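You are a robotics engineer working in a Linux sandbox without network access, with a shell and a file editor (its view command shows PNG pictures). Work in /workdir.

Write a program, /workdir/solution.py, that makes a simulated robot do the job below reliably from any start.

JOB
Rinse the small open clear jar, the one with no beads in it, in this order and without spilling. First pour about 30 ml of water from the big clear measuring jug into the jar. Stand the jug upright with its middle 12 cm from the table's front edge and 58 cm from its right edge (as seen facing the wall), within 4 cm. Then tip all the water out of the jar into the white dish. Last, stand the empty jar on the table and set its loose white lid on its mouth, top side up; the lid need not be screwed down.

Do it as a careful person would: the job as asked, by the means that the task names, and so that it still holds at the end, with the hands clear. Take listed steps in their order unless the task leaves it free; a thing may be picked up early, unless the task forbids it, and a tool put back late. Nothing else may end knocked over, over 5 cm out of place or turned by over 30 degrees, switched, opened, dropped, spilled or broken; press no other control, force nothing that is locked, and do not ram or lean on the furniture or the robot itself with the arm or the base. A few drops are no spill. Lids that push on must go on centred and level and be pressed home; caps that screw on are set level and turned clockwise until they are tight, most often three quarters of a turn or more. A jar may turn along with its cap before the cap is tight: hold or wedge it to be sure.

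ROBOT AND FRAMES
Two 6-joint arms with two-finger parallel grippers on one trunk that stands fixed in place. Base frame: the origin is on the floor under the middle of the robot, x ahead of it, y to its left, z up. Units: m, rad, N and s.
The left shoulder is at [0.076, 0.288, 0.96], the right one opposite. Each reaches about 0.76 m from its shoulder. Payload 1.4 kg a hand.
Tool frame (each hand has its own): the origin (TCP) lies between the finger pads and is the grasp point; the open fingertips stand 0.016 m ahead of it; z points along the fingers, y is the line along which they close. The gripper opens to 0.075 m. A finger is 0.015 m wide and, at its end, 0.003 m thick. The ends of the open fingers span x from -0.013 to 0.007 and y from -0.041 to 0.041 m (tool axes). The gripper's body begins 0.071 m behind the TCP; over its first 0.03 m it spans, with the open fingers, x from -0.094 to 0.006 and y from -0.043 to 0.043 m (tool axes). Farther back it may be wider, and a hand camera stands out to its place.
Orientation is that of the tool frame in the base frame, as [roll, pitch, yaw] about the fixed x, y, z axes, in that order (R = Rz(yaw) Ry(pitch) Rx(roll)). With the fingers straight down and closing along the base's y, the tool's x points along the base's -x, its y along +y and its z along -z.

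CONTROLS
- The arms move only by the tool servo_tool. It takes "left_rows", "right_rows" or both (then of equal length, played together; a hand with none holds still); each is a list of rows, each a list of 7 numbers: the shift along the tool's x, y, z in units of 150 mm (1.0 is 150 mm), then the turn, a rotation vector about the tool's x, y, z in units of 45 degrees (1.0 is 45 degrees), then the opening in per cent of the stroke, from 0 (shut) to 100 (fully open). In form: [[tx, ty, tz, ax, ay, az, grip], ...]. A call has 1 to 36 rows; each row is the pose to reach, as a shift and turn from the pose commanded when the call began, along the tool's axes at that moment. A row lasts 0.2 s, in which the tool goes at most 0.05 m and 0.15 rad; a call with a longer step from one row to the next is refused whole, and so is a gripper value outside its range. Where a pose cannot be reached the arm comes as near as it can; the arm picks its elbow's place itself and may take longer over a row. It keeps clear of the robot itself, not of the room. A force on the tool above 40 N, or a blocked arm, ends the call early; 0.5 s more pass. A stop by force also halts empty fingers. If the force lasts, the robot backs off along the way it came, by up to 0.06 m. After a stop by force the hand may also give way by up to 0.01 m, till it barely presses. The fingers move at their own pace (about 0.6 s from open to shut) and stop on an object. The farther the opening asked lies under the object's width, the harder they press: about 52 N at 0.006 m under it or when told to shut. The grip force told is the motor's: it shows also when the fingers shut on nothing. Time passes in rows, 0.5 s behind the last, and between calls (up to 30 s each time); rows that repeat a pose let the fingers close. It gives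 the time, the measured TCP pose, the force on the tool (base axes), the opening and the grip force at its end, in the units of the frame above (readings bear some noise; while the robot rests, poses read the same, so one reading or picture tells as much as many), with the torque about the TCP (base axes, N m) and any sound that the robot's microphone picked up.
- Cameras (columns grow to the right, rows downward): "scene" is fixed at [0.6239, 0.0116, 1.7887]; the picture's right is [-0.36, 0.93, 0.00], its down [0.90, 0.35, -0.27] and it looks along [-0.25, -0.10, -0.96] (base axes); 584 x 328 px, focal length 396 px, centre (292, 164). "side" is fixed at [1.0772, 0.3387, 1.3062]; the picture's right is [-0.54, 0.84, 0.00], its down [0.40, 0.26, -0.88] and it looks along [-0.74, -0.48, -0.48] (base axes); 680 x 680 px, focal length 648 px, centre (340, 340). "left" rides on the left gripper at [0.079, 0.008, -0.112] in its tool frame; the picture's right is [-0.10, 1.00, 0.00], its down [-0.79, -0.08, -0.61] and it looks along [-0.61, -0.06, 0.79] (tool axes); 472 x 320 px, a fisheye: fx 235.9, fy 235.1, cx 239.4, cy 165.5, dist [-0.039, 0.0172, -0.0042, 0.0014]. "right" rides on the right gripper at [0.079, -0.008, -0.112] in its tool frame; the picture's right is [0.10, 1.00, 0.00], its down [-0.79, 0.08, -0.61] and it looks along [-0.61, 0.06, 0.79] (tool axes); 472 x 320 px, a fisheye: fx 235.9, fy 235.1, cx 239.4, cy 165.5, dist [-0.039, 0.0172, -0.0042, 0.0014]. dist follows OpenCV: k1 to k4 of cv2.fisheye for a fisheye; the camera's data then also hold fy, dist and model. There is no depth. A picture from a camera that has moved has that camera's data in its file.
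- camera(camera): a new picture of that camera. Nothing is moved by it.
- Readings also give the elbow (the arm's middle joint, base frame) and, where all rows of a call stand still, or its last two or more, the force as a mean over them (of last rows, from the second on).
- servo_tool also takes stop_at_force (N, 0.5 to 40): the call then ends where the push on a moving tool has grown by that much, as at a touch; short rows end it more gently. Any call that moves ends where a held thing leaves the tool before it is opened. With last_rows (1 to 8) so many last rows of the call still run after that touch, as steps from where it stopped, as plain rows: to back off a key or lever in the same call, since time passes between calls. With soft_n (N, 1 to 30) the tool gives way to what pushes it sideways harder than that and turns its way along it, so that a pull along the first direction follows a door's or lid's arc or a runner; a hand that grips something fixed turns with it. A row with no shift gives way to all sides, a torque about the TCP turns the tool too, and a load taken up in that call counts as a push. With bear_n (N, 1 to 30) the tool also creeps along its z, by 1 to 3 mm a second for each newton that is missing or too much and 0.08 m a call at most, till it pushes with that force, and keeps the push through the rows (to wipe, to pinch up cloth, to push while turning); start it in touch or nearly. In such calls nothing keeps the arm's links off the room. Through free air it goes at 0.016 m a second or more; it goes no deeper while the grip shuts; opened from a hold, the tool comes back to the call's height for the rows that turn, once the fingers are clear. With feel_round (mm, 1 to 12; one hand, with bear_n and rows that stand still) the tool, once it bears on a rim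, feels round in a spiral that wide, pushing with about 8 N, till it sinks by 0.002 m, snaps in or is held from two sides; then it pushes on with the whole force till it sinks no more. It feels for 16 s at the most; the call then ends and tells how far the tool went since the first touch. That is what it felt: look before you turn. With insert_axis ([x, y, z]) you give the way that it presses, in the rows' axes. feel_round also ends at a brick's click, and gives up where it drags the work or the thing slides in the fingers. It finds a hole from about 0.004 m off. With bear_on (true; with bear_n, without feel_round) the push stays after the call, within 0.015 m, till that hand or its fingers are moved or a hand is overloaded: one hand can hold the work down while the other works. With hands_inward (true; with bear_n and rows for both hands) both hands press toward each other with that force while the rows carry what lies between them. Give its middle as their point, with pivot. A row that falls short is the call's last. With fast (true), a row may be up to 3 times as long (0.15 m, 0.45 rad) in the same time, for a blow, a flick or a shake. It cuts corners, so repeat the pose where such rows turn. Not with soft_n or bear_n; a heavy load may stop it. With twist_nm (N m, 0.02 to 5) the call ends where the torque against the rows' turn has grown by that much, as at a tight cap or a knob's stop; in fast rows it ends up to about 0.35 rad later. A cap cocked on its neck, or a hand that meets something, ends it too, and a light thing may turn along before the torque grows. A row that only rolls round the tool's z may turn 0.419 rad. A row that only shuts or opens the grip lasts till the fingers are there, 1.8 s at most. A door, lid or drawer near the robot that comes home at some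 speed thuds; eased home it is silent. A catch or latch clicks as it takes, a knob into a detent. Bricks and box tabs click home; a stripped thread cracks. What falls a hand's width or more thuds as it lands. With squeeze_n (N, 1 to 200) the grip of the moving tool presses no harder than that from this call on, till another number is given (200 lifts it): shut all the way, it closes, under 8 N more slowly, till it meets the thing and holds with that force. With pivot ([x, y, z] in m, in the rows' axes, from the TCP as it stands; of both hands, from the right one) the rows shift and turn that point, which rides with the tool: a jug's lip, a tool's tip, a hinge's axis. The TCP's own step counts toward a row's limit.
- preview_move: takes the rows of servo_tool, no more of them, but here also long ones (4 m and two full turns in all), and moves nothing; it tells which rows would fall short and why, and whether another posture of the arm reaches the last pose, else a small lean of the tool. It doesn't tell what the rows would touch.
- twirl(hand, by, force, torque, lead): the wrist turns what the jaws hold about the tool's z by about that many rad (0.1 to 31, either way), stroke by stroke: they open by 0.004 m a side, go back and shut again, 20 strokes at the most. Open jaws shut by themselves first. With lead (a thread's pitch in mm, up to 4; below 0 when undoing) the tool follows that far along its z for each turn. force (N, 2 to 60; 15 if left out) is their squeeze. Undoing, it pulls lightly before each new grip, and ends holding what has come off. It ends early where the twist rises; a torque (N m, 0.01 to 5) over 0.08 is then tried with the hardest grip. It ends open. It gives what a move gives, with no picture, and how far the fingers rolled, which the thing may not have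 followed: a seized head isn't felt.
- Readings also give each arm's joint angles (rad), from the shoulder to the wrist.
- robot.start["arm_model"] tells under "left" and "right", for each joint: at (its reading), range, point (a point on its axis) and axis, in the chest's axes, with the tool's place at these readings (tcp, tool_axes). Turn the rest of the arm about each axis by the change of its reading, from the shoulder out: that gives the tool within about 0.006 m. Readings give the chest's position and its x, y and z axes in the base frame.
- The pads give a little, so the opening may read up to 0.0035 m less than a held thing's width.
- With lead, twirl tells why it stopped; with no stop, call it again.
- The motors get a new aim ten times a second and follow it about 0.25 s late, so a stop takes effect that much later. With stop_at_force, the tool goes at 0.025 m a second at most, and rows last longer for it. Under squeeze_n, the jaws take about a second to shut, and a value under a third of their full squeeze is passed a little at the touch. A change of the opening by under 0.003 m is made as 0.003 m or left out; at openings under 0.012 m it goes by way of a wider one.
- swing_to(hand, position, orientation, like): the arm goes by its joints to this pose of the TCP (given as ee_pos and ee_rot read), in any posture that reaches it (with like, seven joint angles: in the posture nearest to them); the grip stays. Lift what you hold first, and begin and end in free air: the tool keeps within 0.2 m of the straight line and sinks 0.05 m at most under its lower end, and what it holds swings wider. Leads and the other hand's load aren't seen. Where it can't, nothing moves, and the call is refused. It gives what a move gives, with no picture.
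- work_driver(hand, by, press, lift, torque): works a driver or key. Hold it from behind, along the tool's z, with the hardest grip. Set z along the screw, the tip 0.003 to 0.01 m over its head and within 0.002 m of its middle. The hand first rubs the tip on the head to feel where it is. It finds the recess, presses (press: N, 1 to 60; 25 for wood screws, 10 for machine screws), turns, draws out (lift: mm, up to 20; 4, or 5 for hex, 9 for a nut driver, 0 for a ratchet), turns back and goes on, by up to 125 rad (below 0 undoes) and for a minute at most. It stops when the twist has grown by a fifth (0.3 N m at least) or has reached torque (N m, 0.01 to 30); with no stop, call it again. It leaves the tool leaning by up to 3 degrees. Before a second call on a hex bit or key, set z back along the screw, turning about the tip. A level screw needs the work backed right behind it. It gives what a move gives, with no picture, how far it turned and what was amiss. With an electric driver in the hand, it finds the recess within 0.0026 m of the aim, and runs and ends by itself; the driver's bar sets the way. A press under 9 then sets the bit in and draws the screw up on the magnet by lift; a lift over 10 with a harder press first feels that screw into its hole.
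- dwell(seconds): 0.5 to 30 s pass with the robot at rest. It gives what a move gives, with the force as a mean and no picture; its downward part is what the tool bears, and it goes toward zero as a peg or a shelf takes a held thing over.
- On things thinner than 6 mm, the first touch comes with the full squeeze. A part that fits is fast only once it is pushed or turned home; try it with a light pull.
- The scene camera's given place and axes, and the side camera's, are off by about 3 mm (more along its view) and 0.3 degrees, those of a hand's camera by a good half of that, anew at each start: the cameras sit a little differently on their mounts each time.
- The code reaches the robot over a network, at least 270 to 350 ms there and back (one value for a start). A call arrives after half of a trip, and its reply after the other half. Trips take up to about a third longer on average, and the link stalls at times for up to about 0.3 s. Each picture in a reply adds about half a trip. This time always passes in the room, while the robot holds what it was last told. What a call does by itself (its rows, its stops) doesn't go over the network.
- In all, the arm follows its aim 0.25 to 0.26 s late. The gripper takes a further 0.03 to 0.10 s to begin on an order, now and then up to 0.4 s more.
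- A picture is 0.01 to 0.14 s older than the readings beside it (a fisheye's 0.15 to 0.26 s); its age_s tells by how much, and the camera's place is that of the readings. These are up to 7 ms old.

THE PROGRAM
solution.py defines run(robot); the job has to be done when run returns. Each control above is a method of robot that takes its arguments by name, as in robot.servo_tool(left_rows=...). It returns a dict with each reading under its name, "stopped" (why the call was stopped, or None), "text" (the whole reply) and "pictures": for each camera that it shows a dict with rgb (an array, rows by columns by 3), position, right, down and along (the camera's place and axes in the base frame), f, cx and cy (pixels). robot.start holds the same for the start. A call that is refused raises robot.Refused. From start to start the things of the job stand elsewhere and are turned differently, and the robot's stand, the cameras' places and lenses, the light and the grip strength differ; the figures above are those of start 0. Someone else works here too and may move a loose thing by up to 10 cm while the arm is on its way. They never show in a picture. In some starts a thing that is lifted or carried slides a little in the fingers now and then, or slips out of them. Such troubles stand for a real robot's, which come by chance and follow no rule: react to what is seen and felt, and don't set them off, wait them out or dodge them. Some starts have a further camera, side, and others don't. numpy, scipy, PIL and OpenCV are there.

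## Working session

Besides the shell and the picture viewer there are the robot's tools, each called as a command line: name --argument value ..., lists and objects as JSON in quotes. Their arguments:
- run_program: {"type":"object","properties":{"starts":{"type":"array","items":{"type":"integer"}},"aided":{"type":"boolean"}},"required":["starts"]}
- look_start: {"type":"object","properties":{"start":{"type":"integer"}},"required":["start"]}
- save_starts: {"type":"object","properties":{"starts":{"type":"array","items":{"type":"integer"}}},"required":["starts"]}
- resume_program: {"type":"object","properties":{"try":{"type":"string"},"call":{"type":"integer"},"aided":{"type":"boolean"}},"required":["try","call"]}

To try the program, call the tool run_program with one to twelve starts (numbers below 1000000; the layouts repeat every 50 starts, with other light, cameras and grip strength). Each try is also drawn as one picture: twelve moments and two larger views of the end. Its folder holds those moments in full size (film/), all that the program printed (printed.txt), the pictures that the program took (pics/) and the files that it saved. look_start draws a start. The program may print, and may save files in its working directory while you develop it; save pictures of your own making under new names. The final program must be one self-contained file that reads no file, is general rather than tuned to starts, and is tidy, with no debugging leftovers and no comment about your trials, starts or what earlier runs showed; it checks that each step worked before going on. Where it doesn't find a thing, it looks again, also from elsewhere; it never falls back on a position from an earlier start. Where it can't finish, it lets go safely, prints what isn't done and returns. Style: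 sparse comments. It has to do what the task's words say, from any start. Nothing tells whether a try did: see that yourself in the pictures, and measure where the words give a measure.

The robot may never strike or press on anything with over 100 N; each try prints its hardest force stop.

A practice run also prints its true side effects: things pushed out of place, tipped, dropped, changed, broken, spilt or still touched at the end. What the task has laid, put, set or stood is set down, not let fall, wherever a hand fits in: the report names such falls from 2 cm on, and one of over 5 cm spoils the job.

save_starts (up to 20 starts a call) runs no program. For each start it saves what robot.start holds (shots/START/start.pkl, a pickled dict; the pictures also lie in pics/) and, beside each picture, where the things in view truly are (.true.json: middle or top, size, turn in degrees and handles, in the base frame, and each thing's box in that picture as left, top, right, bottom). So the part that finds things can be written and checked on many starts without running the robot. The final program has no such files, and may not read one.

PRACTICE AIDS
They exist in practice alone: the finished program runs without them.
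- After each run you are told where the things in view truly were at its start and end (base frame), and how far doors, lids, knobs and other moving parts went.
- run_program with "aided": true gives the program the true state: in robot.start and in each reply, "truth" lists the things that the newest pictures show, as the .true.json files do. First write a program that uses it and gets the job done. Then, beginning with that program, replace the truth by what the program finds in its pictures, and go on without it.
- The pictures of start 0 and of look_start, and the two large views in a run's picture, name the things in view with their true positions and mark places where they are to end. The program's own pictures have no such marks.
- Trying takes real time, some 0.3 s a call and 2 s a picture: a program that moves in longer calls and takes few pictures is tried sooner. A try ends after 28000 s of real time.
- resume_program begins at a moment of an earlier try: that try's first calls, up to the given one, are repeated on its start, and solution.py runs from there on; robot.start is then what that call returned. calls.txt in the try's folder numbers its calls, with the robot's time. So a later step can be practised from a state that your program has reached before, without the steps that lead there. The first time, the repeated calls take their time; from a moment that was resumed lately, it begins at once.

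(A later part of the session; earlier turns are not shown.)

View /workdir/dev/m.png

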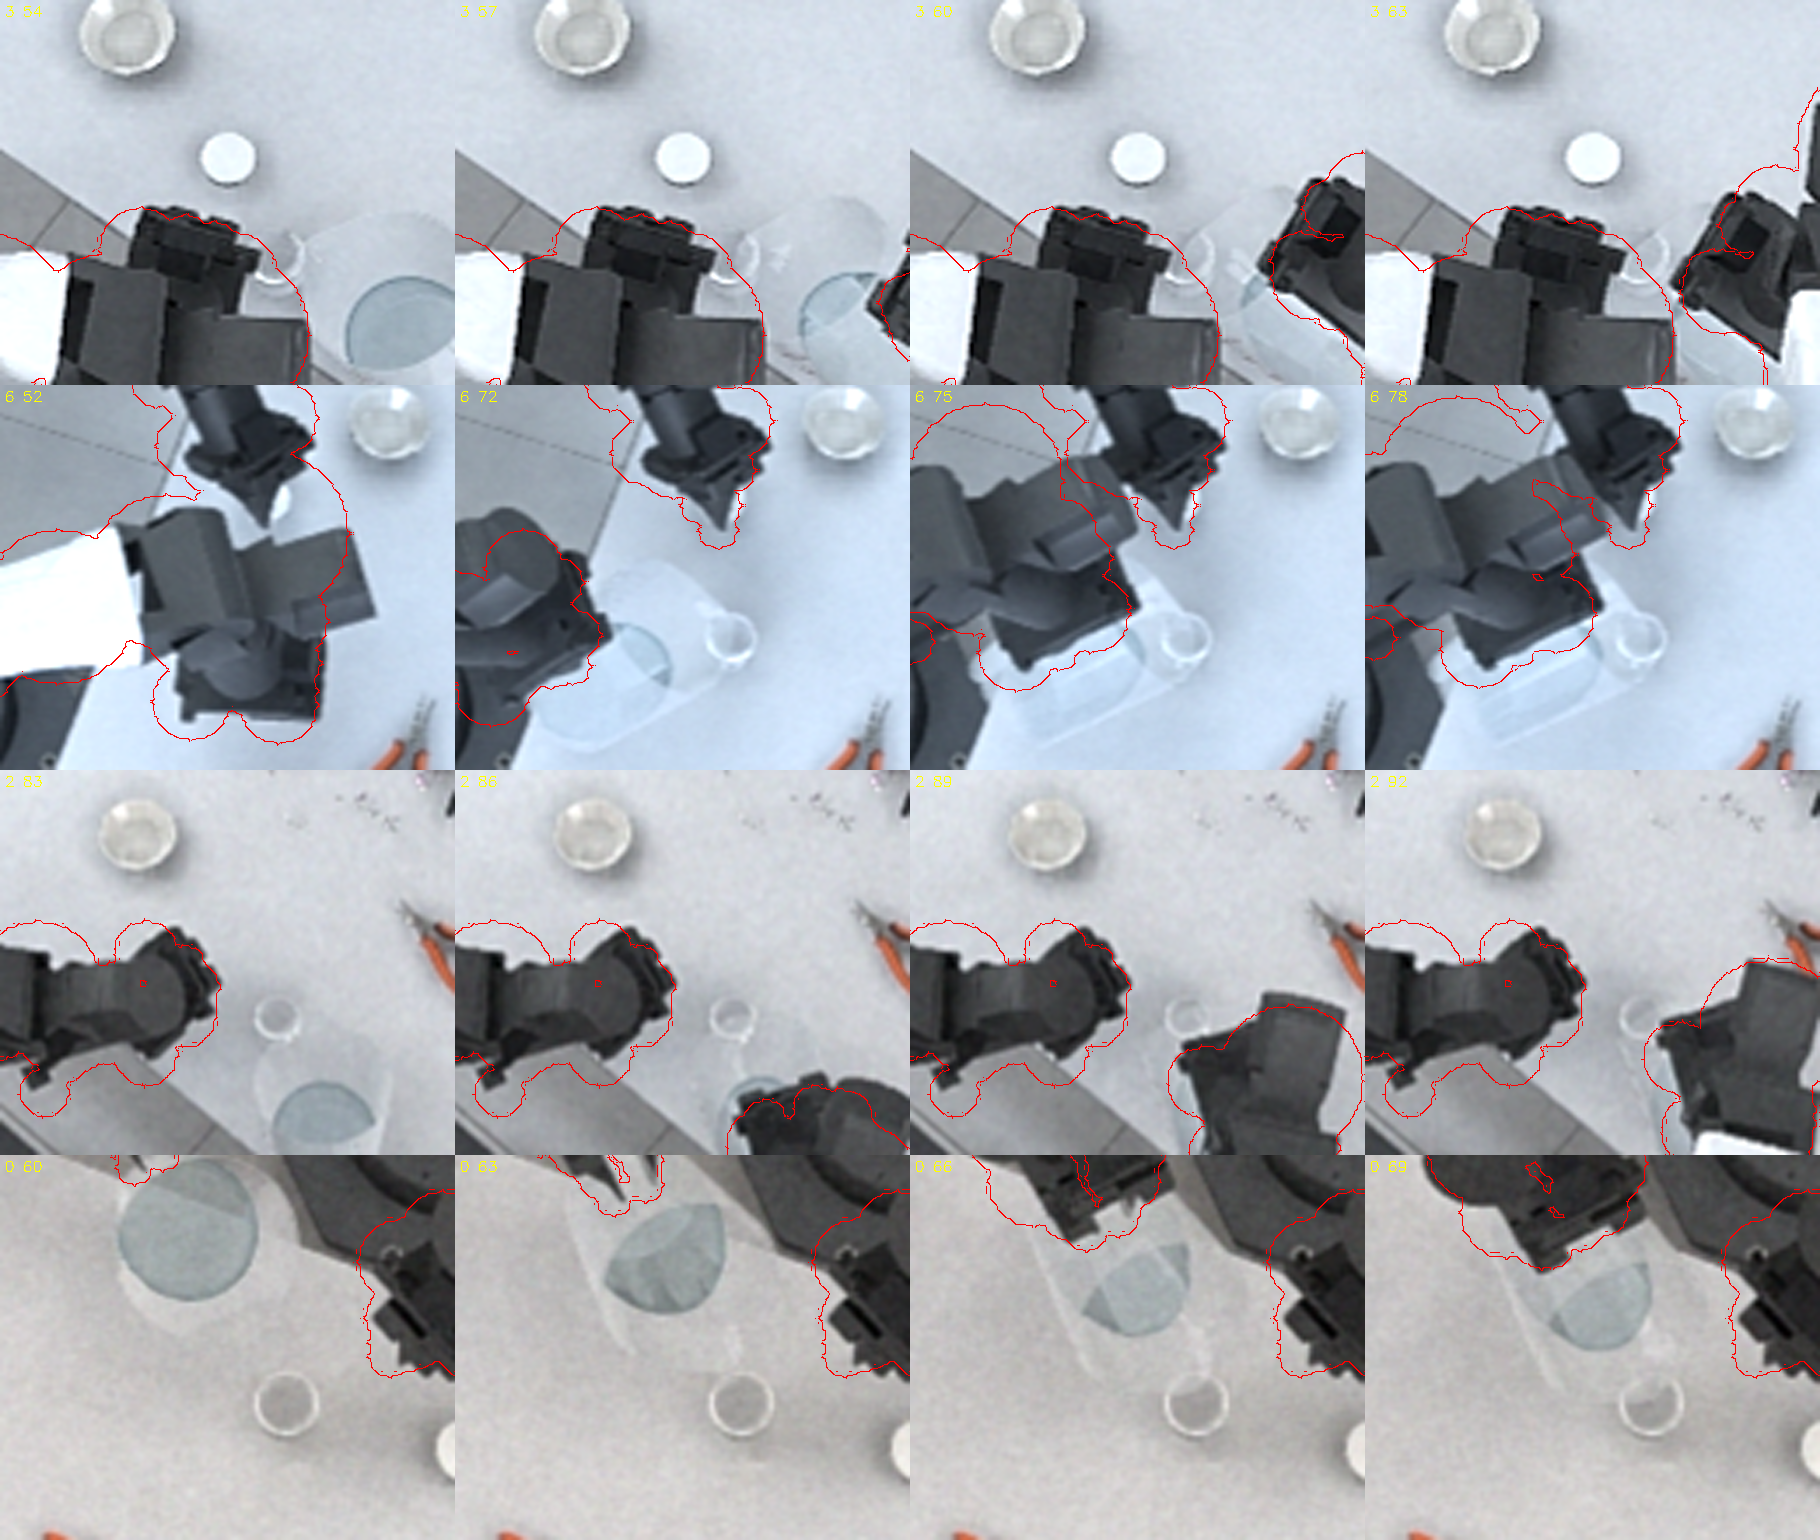

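```bash
cd /workdir; wc -l parts/*.py; cat parts/h_job.py
```

```text
  108 parts/a_geom.py
   61 parts/b_kin.py
  145 parts/c_arm.py
  151 parts/d_cam.py
  231 parts/e_see.py
  133 parts/f_plan.py
   57 parts/g_grip.py
  538 parts/h_job.py
 1424 total


# --------------------------------------------------------------------- job

WANTED_ML = 30.0
JUG_FROM_FRONT, JUG_FROM_RIGHT = 0.12, 0.58
FOUND = {"jar": 0.25, "lid": 0.42, "dish": 0.24, "jug": 0.45}
TRIES = 6


def mirrored(arm, x, y, z, yaw, lean):
    side = 1 if arm.side == "left" else -1
    return pose([x, side * y, z], aim(side * yaw * RAD, lean * RAD))


class Job:
    def __init__(self, robot):
        self.robot, self.table = robot, Table()
        self.arms = self.left, self.right = Arm(robot, "left"), Arm(robot, "right")
        self.planner = Planner(self.arms, self.table)
        self.things, self.grips = self.table.things, {}
        self.overview, self.jug_measured, self.level = None, False, USUAL_LEVEL
        self.misses = dict.fromkeys(FOUND, 0)
        self.poured = 0.0

    # Looking

    def see(self, arm=None):
        camera = arm.side if arm else "scene"
        view = View(self.robot.camera(camera=camera)["pictures"][camera], arm)
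        for other in self.arms:
            if other is not arm:
                centres, radii = other.balls(other.q, load=LOADS[None])
                view.mask_balls(centres, radii)
        return view

    def park(self, arm):
        if arm.target[2, 3] < CRUISE_Z:
            arm.rise(CRUISE_Z - arm.target[2, 3])
        arm.opening = 0.0
        self.planner.go(arm, mirrored(arm, 0.2, 0.5, 1.0, 52, 11))

    def prepare(self):
        for arm in self.arms:
            arm.opening, views = 0.0, []
            if arm.target[2, 3] < 0.95:
                arm.move(pose([*place(arm.target)[:2], 0.96], aim(0, 20 * RAD)))
            for stop in ((0.45, 0.28, 0.99, 45, 25), (0.33, 0.3, 0.99, -20, 10), (0.2, 0.5, 1.0, 52, 11)):
                self.planner.go(arm, mirrored(arm, *stop))
                views.append(self.see(arm))
            arm.calibrate(wrist_skew(views))
        for view in views:
            view.at = self.right.pose_at(view.q) @ view.mount
        views.append(self.see())
        front = table_edge(views, vec(0.6, -0.5, TABLE_Z), Y, -X)
        right = front and table_edge(views, vec(0.62 - front, -0.45, TABLE_Z), 0.4 * X, -Y)
        if right is None:
            raise Trouble("the table's edges were not found")
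        self.table.front, self.table.right = 0.6 - front, -0.45 - right
        self.survey(views[-1])

    def survey(self, view):
        """Finds the things from above; what has not moved keeps its finer place."""
        self.overview = view
        for name in FOUND:
            foot, score = locate(name, view, self.table.spots(0.003))
            if score < FOUND[name] or self.misses[name] > 1:
                self.things.pop(name, None)
                self.misses[name] = 0
            elif name not in self.things or apart(self.things[name], pose(foot)) > 0.02:
                self.note(name, view, foot)
        self.table.map_clutter(view)

    def note(self, name, view, foot):
        self.things[name] = pose(foot)
        if name == "jug":
            self.things[name], self.jug_measured = measure_jug([view], [foot])[0], False

    def find(self, name):
        """A thing's pose; where the fixed camera has missed it, the hands look over the table."""
        for y in (0.25, 0.0, -0.25):
            if name not in self.things:
                arm, middle = self.right if y < 0 else self.left, vec(self.table.front + 0.17, y, TABLE_Z)
                self.planner.go(arm, self.planner.viewpoint(arm, middle, 0.38, (-0.7, 0, 0.7), 0, 65 * RAD))
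                view, feet = self.see(arm), self.table.spots(0.003)
                foot, score = locate(name, view, feet[np.abs(feet[:, 1] - y) < 0.22])
                if score > FOUND[name] + 0.08:
                    self.note(name, view, foot)
                self.park(arm)
        if name not in self.things:
            raise Trouble("the %s was not found" % name)
        return self.things[name]

    def confirm(self, name, view):
        """Updates a thing's place from a close view; true if it stands where it was thought to."""
        thought = place(self.things[name])
        for reach, more in ((0.024, 0.0), (0.12, 0.1)):
            foot, score = locate(name, view, spots(thought, reach, 0.003))
            if score > FOUND[name] + more:
                self.things[name], self.misses[name] = pose(foot, axes(self.things[name])), 0
                return norm((foot - thought)[:2]) < 0.022
        self.misses[name] += 1
        raise Trouble("the %s is not where it was" % name)

    def look_at_jug(self, likely_yaw=None):
        arm, views, feet = self.right, [], []
        arm.opening = 0.0
        for side in (1, -1):
            middle = place(self.things["jug"]) + 0.08 * UP
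            azimuth = bearing(middle - BASES["right"]) + side * 50 * RAD
            self.planner.go(arm, self.planner.viewpoint(arm, middle, 0.27, (-0.38, 0.42 * side, 0.82), azimuth, 52 * RAD))
            views.append(self.see(arm))
            if not self.confirm("jug", views[-1]):
                raise Trouble("the jug has been moved")
            feet.append(place(self.things["jug"]))
        if likely_yaw is None:
            foot, score = locate("jug", self.overview, spots(feet[0], 0.024, 0.003))
            if score > FOUND["jug"]:
                views, feet = views + [self.overview], feet + [foot]
        self.things["jug"], self.level = measure_jug(views, feet, likely_yaw)
        self.jug_measured = True

    def check_unmoved(self, name, view):
        foot, score = locate(name, view, spots(place(self.things[name]), 0.12, 0.003))
        if score > FOUND[name] and apart(pose(foot), self.things[name]) > 0.025:
            raise Trouble("the %s has been moved" % name)

    # Picking up and setting down

    def easiest(self, arm, grip, thing):
        tools = thing @ grip.poses
        twist = np.abs(wrap(bearing(tools[:, :3, 2]) - bearing(place(thing) - BASES[arm.side])))
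        ease = grip.ease(self.planner, arm, tools)
        best = np.argmax(ease.clip(None, 0.8) - 0.15 * twist)
        return grip.poses[best], ease[best]

    def reach_for(self, arm, grip, grasp=None):
        """Brings the open hand round the thing, having seen just before that it is there."""
        name, arm.opening = grip.thing, grip.opening
        for _ in range(3):
            chosen = self.easiest(arm, grip, self.things[name])[0] if grasp is None else grasp
            self.planner.go(arm, grip.before(self.things[name] @ chosen))
            if name == "jug":
                self.check_unmoved(name, self.see())
            if name == "jug" or self.confirm(name, self.see(arm)):
                return arm.move(self.things[name] @ chosen, 0.05)
        raise Trouble("the %s does not stay in place" % name)

    def lift(self, arm, grip):
        name = grip.thing
        self.grips[arm] = grip
        arm.grip(0.0, squeeze_n=grip.squeeze)
        if not grip.widths[0] < arm.width < grip.widths[1]:
            self.let_go(arm)
            self.jug_measured &= name != "jug"
            raise Trouble("the fingers missed the %s" % name)
        held = inv(arm.tool) @ self.things.pop(name)
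        if grip is BY_HANDLE:
            held = inv(pose(place(inv(held)) * [1, 0, 1], axes(grip.poses[0])))
        elif grip is not BY_RIM:
            held[1, 3] = 0.0
        arm.holds, arm.held, arm.held_width = name, held, arm.width
        if name == "jug":
            arm.bear(JUG_WEIGHT)
        arm.rise(CARRY_HEIGHT, 0.04, learn=0)
        if name == "jug":
            arm.weigh()

    def let_go(self, arm):
        grip, arm.holds = self.grips.pop(arm), None
        arm.grip(grip.opening)
        arm.move(grip.before(arm.target), 0.06)

    def set_down(self, arm, where):
        name, end = arm.holds, where @ inv(arm.held)
        self.planner.go(arm, shifted(end, UP * CARRY_HEIGHT))
        arm.move(shifted(end, UP * (0 if arm.weight else -0.003)), 0.03, learn=0)
        if arm.weight:
            arm.bear(0.0)
        self.things[name] = where
        self.let_go(arm)

    def best_stand(self, arm, feet, worth, turn_cost=0.1):
        """Of these places, in any turn, the one where the held thing is best set down."""
        index, yaw = combinations(np.arange(len(feet)), np.arange(-180, 180, 10) * RAD)
        stands = pose(feet[index], about(UP, yaw))
        tools = stands @ inv(arm.held)
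        grip = self.grips[arm]
        ease = np.minimum(self.planner.ease(arm, tools), self.planner.ease(arm, grip.before(tools), (), grip.opening, LOADS[None]))
        turned = np.abs(wrap(bearing(tools[:, :3, 1]) - bearing(arm.target[:3, 1])))
        return stands[np.argmax(2 * ease.clip(None, 0.6) + worth[index] - turn_cost * turned)]

    def put_aside(self, arm):
        feet, now = self.table.spots(0.02), place(arm.target @ arm.held)
        spare = self.table.room(feet) - POSTS[arm.holds][2]
        worth = (spare / 0.02).clip(None, 1) * 2 - 4 * norm((feet - now)[:, :2])
        top = np.argsort(-worth)[:60]
        self.set_down(arm, self.best_stand(arm, feet[top], worth[top]))

    def recover(self):
        for arm in self.arms:
            if arm.holds:
                self.put_aside(arm)
            elif arm in self.grips:
                self.let_go(arm)
            self.park(arm)
        self.survey(self.see())

    # Filling the jar

    @property
    def jug_goal(self):
        return vec(self.table.front + JUG_FROM_FRONT, self.table.right + JUG_FROM_RIGHT, TABLE_Z)

    def handle_ease(self, jugs):
        return BY_HANDLE.ease(self.planner, self.right, jugs @ BY_HANDLE.poses[0], WHOLE_JUG)

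    def turn_jug(self):
        """Takes the jug by its rim and stands it so that its handle is easier to take."""
        arm, jug = self.right, self.things["jug"]
        feet = spots(place(jug), 0.12, 0.03)
        feet = feet[(self.table.room(feet, WHOLE_JUG) > 0.066) & (norm(feet - self.jug_goal) > 0.06)]
        feet = np.concatenate([feet, place(jug)[None]])
        index, by = combinations(np.arange(len(feet)), np.arange(-165, 166, 15) * RAD)
        share = np.linspace(0, 1, 5)[:, None]
        ways = pose(place(jug) + share[..., None] * (feet[index] - place(jug)), about(UP, yaw_of(jug) + share * by))
        askew = np.abs(wrap(yaw_of(ways[-1]) - bearing(feet[index] - BASES["right"])))
        worth = self.handle_ease(ways[-1]).clip(0, 0.7) * 2 - 0.5 * askew - 3 * norm(feet[index] - place(jug)) - 0.1 * np.abs(by)
        options = []
        for grasp in BY_RIM.poses[BY_RIM.ease(self.planner, arm, jug @ BY_RIM.poses) > 0.1]:
            carry = self.planner.ease(arm, shifted(ways @ grasp, UP * CARRY_HEIGHT), WHOLE_JUG, 0.01, load_balls("jug", inv(grasp)))
            ease = np.minimum(carry.min(0), BY_RIM.ease(self.planner, arm, ways[[0, -1]] @ grasp).min(0))
            score = worth + ease.clip(None, 0.6) + 30 * (ease - 0.15).clip(None, 0)
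            options.append((score.max(), grasp, ways[-1, np.argmax(score)]))
        if not options:
            raise Trouble("the jug is out of reach")
        _, grasp, stand = max(options, key=lambda option: option[0])
        self.reach_for(arm, BY_RIM, grasp)
        self.lift(arm, BY_RIM)
        self.jug_measured = False
        self.set_down(arm, stand)
        self.look_at_jug(yaw_of(stand))

    def plan_pouring(self, feet):
        """How well the jar could be filled at these places and then be taken, and which way the spout should point."""
        onset, held = brimming_tilt(self.level), inv(BY_HANDLE.poses[0])
        askew = np.arange(0, 51, 10)[:, None] * RAD
        ways = bearing(feet - BASES["right"]) + askew
        jugs = pouring(feet, ways, np.array([FIRST_TILT, onset / 2, onset, onset + 6 * RAD])[:, None, None], onset)
        pour = self.planner.ease(self.right, jugs @ inv(held), WHOLE_JUG + ("jar", "left"), 0.02, load_balls("jug", held)).min(0)
        pour = np.minimum(pour, (place(jugs[0])[..., 0] - self.table.front) / 0.04) - 0.25 * askew
        take = JAR_TO_TIP.ease(self.planner, self.left, pose(feet)[:, None] @ JAR_TO_TIP.poses[::2], WHOLE_JUG + ("right",)).max(1)
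        best = np.argmax(pour, 0), np.arange(len(feet))
        return np.min([pour[best], take, (norm((feet - self.jug_goal)[:, :2]) - 0.09) / 0.03], 0), ways[best]

    def move_jar(self):
        """Stands the jar where it is easier to fill, if there is need and such a place."""
        foot, feet = place(self.things["jar"]), self.table.spots(0.015)
        now = self.plan_pouring(foot[None])[0][0]
        if now > 0.4:
            return
        feet = feet[(self.table.room(feet, ("jar",)) > 0.042) & (norm(feet - BASES["right"]) < 0.65)]
        ease = self.plan_pouring(feet)[0]
        worth = 3 * ease.clip(None, 0.8) + 12 * self.table.room(feet, ("jar",)).clip(0, 0.07) - 2 * norm(feet - foot)
        top = np.argsort(-worth)[:30]
        if ease[top[0]] < now + 0.15:
            return
        arm = max(self.arms, key=lambda a: min(0.3, self.easiest(a, JAR_TO_MOVE, self.things["jar"])[1]))
        if arm is self.right:
            self.park(self.left)
        self.reach_for(arm, JAR_TO_MOVE)
        self.lift(arm, JAR_TO_MOVE)
        self.set_down(arm, self.best_stand(arm, feet[top], worth[top]))
        self.things["jar"] = pose(place(self.things["jar"]))
        if arm is self.right:
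            self.park(arm)

    def look_down_at(self, name, arm):
        arm.opening, middle = 0.0, place(self.things[name]) + 0.03 * UP
        azimuth = bearing(middle - BASES[arm.side])
        self.planner.go(arm, self.planner.viewpoint(arm, middle, 0.24, (-0.29, 0.0, 0.95), azimuth, 70 * RAD))
        return self.confirm(name, self.see(arm))

    def watch_jar(self, way):
        """Brings the left camera to where it sees the jar and the coming jug from the side."""
        arm = self.left
        if not self.look_down_at("jar", arm):
            return False
        foot = place(self.things["jar"])
        self.planner.go(arm, self.planner.viewpoint(arm, foot + UP * JAR_RING_Z, 0.24, (-0.29, -0.14, 0.95), way - 85 * RAD, 24 * RAD))
        view = self.see(arm)
        if not self.confirm("jar", view):
            return False
        ring = place(self.things["jar"]) + UP * JAR_RING_Z
        self.things["jar"] = shifted(self.things["jar"], view.onto_plane(ring, foot, heading(way + np.pi / 2)))
        return True

    def watch_jug(self, jar, scene_shift):
        """Corrects the jug's pose in the right hand: sideways from above, and otherwise by what the left hand sees."""
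        arm, above, view = self.right, self.see(), self.see(self.left)
        above.at = shifted(above.at, scene_shift)
        thought, grip = arm.tool @ arm.held, place(inv(arm.held))
        thought = thought @ pose(Y * water_aside(above, thought, self.level))
        spread = np.array([0.005, 0.003, 0.005, 0.0, 0.04, 0.0])
        slides = np.array([0, 1, 2])
        starts = [shifted(thought, -0.006 * slide * UP) @ pose(grip, about(Y, 5 * RAD * slide)) @ pose(-grip) for slide in slides]
        fits = [fit(rate_jug_edges, view, start, spread, (3.0, 2.0, 1.0), grip) for start in starts]
        seen, score = fits[np.argmax([score for _, score in fits] - 0.03 * slides)]
        if score < 0.3:
            raise Trouble("the jug was not seen beside the jar")
        arm.held = inv(arm.tool) @ shifted(seen, view.onto_plane(apply(seen, JUG_LIP), place(thought), thought[:3, 1]))
        if locate("jar", view, spots(jar, 0.006, 0.002))[1] < 0.7 * FOUND["jar"]:
            raise Trouble("the jar has been moved")
        return view

    def pour(self, way, scene_shift):
        arm, onset = self.right, brimming_tilt(self.level)
        jar = place(self.things["jar"])

        def tool(tilt):
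            return pouring(jar, way, tilt, onset) @ inv(arm.held)

        self.planner.go(arm, tool(FIRST_TILT))
        tilt, dry = FIRST_TILT, self.watch_jug(jar, scene_shift)
        for end in onset - np.array([22, 9, 4]) * RAD:
            arm.run(arm.solve(tool(np.linspace(tilt, end, 8)[1:])), 0.06, learn=0.5)
            tilt, dry = end, self.watch_jug(jar, scene_shift)
        foot, dry = refine(rate_jar, dry, jar, (1.0,), 0.003)[0], None if self.poured else dry
        for _ in range(3):
            rise = 0.0
            for _ in range(60):
                if self.poured + 1.3 * rise >= WANTED_ML - 3 or tilt > onset + 12 * RAD:
                    break
                tilt += 0.05 * RAD * max(0, (9 if self.poured < 5 else 6) - rise)
                arm.follow([arm.solve(tool(tilt))], learn=0.15 * (self.poured == 0))
                self.poured, before = water_in_jar(self.see(self.left), foot, dry), self.poured
                rise = max(0, self.poured - before)
            arm.follow(arm.solve(tool(tilt - np.array([3, 5]) * RAD)), learn=0)
            self.robot.dwell(seconds=1.5)
            self.poured = water_in_jar(self.see(self.left), foot, dry)
            if self.poured > WANTED_ML - 5:
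                break
            tilt -= 1.0 * RAD
            arm.move(tool(tilt), 0.02, apply(arm.held, JUG_LIP), learn=0)
        arm.run(arm.solve(tool(np.linspace(tilt - 6 * RAD, FIRST_TILT, 12))), 0.08)
        if self.poured < WANTED_ML - 6:
            raise Trouble("too little water ran into the jar")

    def fill(self):
        for name in FOUND:
            self.find(name)
        if not self.jug_measured:
            self.look_at_jug()
            self.park(self.right)
        for _ in range(5):
            self.move_jar()
            way = self.plan_pouring(place(self.things["jar"])[None])[1][0]
            if self.watch_jar(way):
                if self.handle_ease(self.things["jug"][None])[0] > 0.25:
                    break
                self.turn_jug()
        else:
            raise Trouble("the jar and the jug do not stand within reach")
        jar = place(self.things["jar"])
        from_above, score = locate("jar", self.see(), spots(jar, 0.015, 0.003))
        if score < FOUND["jar"]:
            raise Trouble("the jar was not seen from above")
        self.reach_for(self.right, BY_HANDLE)
        self.lift(self.right, BY_HANDLE)
        self.pour(way, jar - from_above)
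        print("About %.0f ml are in the jar." % self.poured)

    def stand_jug(self):
        arm = self.right
        self.park(self.left)
        if not arm.holds:
            self.find("jug")
            self.look_at_jug()
            if apart(self.things["jug"], pose(self.jug_goal)) < 0.02:
                return self.park(arm)
            grip = BY_HANDLE if self.handle_ease(self.things["jug"][None])[0] > 0.25 else BY_RIM
            self.reach_for(arm, grip)
            self.lift(arm, grip)
        feet = spots(self.jug_goal, 0.016, 0.008)
        stand = self.best_stand(arm, feet, -20 * norm(feet - self.jug_goal))
        self.jug_measured = False
        self.set_down(arm, stand @ pose(0.006 * X))
        self.park(arm)
        view = self.see()
        self.confirm("jug", view)
        if apart(self.things["jug"], pose(self.jug_goal)) > 0.028:
            raise Trouble("the jug does not stand at its place")

    # Emptying and closing the jar

    def plan_tipping(self):
        """The tool's poses as a function of the jar's tilt, in degrees."""
        arm, dish = self.left, place(self.things["dish"])
        choices = combinations(np.arange(-180, 180, 10) * RAD, np.arange(-45, 46, 15) * RAD, (-0.2, 0, 0.2), (0.008, 0.022))
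        tilts = np.array([30, 50, 70, 90, 105, 118])[:, None] * RAD
        held = arm.held @ pose(rot=about(UP, bearing(inv(arm.held)[:3, 2])))
        tools = tipping(dish, *choices, tilts) @ inv(held)
        ease = self.planner.ease(arm, tools, ("dish",)).min(0)
        turned = np.abs(wrap(bearing(tools[0, :, :3, 1]) - bearing(arm.target[:3, 1])))
        best = np.argmax(ease.clip(None, 0.8) - 0.25 * np.abs(choices[1]) - 0.3 * np.abs(choices[2]) - 5 * choices[3] - 0.05 * turned)
        if ease[best] < 0:
            raise Trouble("the jar cannot be tipped over the dish")
        return lambda tilt: tipping(place(self.things["dish"]), *[c[best] for c in choices], np.asarray(tilt) * RAD) @ inv(held)

    def beside_dish(self, tool):
        """An upright pose near where the tipping begins that leaves the dish in the fixed camera's sight."""
        arm, upright, dish = self.left, tool(0.01), place(self.things["dish"])
        side, turned = combinations(np.arange(-90, 91, 15) * RAD, np.arange(-60, 61, 15) * RAD)
        feet = dish - 0.088 * heading(bearing(upright[:3, 2]) + turned + side) + CARRY_HEIGHT * UP
        tools = pose(feet, about(UP, turned) @ axes(upright @ arm.held)) @ inv(arm.held)
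        centres, radii = arm.balls(arm.solve(tools))
        in_sight = (norm(np.cross(centres - dish, unit(place(self.overview.at) - dish))) - radii).min(-1).clip(None, 0.045)
        cost = apart(tools, arm.target) + 2 * apart(tools, tool(33)) + 0.1 * np.abs(turned) + 0.1 * np.abs(side)
        return tools[np.argmax(2 * self.planner.ease(arm, tools).clip(None, 0.6) + 15 * in_sight - cost)]

    def stand_jar(self):
        """Stands the jar where its lid is easily brought to it."""
        arm, feet, lid = self.left, self.table.spots(0.02), place(self.find("lid"))
        room = self.table.room(feet)
        feet, room = feet[room > 0.04], room[room > 0.04]
        capping = BY_SKIRT.ease(self.planner, arm, pose(feet + UP * LID_SEAT)[:, None] @ BY_SKIRT.poses[::3]).max(1)
        worth = 2 * capping.clip(None, 0.8) + 20 * room.clip(0, 0.065) - 3 * norm(feet - lid)
        top = np.argsort(-worth)[:30]
        self.set_down(arm, self.best_stand(arm, feet[top], worth[top]))
        self.things["jar"] = pose(place(self.things["jar"]))

    def empty(self):
        arm = self.left
        for name in ("dish", "lid", "jar"):
            self.find(name)
        self.look_down_at("dish", arm)
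        self.reach_for(arm, JAR_TO_TIP)
        self.lift(arm, JAR_TO_TIP)
        for _ in range(3):
            tool, dish = self.plan_tipping(), self.things["dish"]
            self.planner.go(arm, self.beside_dish(tool))
            self.confirm("dish", self.see())
            if apart(dish, self.things["dish"]) < 0.014:
                self.things["dish"] = dish
                break
        else:
            raise Trouble("the dish does not stay in place")
        self.planner.go(arm, tool(33))
        # Tipped slowly, the water would cling to the jar's wall and run off beside the dish.
        arm.follow(arm.solve(tool(np.r_[35, 39, np.arange(45, 108, 7.6), 112, 116, 118])), learn=0)
        self.robot.dwell(seconds=3)
        arm.run(arm.solve(tool(np.linspace(118, 30, 20))), 0.14)
        self.stand_jar()
        view = self.see(arm)
        self.confirm("jar", view)
        if water_in_jar(view, place(self.things["jar"])) > 11:
            raise Trouble("there is still water in the jar")

    def lid_seen(self, view, thought, shift, tilt):
        lid, score = fit(rate_lid_edges, view, thought, np.array([shift] * 3 + [tilt, tilt, 0]), (3.0, 2.0, 1.0))
        if score < 0.3:
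            raise Trouble("the lid is not where it was")
        return lid

    def set_lid(self):
        arm = self.left
        self.reach_for(arm, BY_SKIRT)
        self.things["lid"] = self.lid_seen(self.see(arm), self.things["lid"], 0.004, 0.005)
        floor = self.things["lid"][2, 3]
        self.lift(arm, BY_SKIRT)
        for _ in range(3):
            above = self.best_stand(arm, place(self.things["jar"])[None] + UP * (JAR_HEIGHT + 0.035), np.zeros(1), 0.3)
            self.planner.go(arm, above @ inv(arm.held))
            view = self.see(arm)
            arm.held = inv(arm.tool) @ self.lid_seen(view, arm.tool @ arm.held, 0.004, 0.04)
            view.mask_balls(apply(arm.tool, arm.load[:, :3]), arm.load[:, 3])
            if self.confirm("jar", view):
                break
        else:
            raise Trouble("the jar does not stay in place")
        foot, _ = refine(rate_jar, view, np.r_[place(self.things["jar"])[:2], floor], (1.5, 1.0), 0.001)
        self.things["jar"] = pose(foot)
        mouth = pose(foot + UP * JAR_HEIGHT, axes(above)) @ inv(arm.held)
        for height, speed in ((0.012, 0.04), (0.005, 0.02), (-0.001, 0.015)):
            arm.move(shifted(mouth, UP * height), speed, learn=0.6 * (height > 0))
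        self.let_go(arm)

    def centre_lid(self):
        """Lid and jar are equally wide: fingers that close lightly on both bring a lid that hangs on the rim into line."""
        arm, jar, last = self.left, self.things["jar"], np.zeros(3)
        seat, tools = shifted(jar, UP * LID_SEAT), jar @ JAR_AND_LID.poses
        for pinches in range(5):
            view = self.see(arm)
            lid = self.lid_seen(view, seat, 0.005, 0.1)
            if likeness("lid", view, place(lid)[None])[0] < 0.35:
                raise Trouble("the lid is not on the jar")
            leaning, slack = lid[:3, 2] * [1, 1, 0], 1 + 0.25 * pinches
            if norm(leaning) < 0.07 * slack and lid[2, 3] - seat[2, 3] < 0.0025 * slack:
                return True
            closing = tools[:, :3, 1]
            worth = 5 * np.abs(closing @ leaning) - 0.6 * np.abs(closing @ last) + 0.1 * closing @ arm.target[:3, 1]
            tool = tools[np.argmax(3 * JAR_AND_LID.ease(self.planner, arm, tools).clip(None, 0.6) + worth)]
            self.planner.go(arm, JAR_AND_LID.before(tool))
            arm.move(tool, 0.05)
            self.grips[arm], last = JAR_AND_LID, tool[:3, 1]
            arm.grip(0.0, squeeze_n=JAR_AND_LID.squeeze)
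            self.let_go(arm)
        return False

    def cap(self):
        self.find("jar")
        self.find("lid")
        self.set_lid()
        level = self.centre_lid()
        self.park(self.left)
        if not level:
            print("Not done: the lid lies on the jar, but not level.")


def run(robot):
    job = Job(robot)
    steps = [(job.prepare, "finding the table"), (job.fill, "pouring 30 ml into the jar"), (job.stand_jug, "standing the jug"),
             (job.empty, "emptying the jar into the dish"), (job.cap, "setting the lid on the jar")]
    failures = 0
    while steps:
        try:
            if failures:
                job.recover()
            if failures >= TRIES:
                break
            steps[0][0]()
            steps, failures = steps[1:], 0
        except (Trouble, robot.Refused) as trouble:
            print("While %s: %s." % (steps[0][1], trouble))
            failures += 1
            if failures > TRIES + 1:
                break
    print("Not done: %s." % "; ".join(what for _, what in steps) if steps else "Done.")
```

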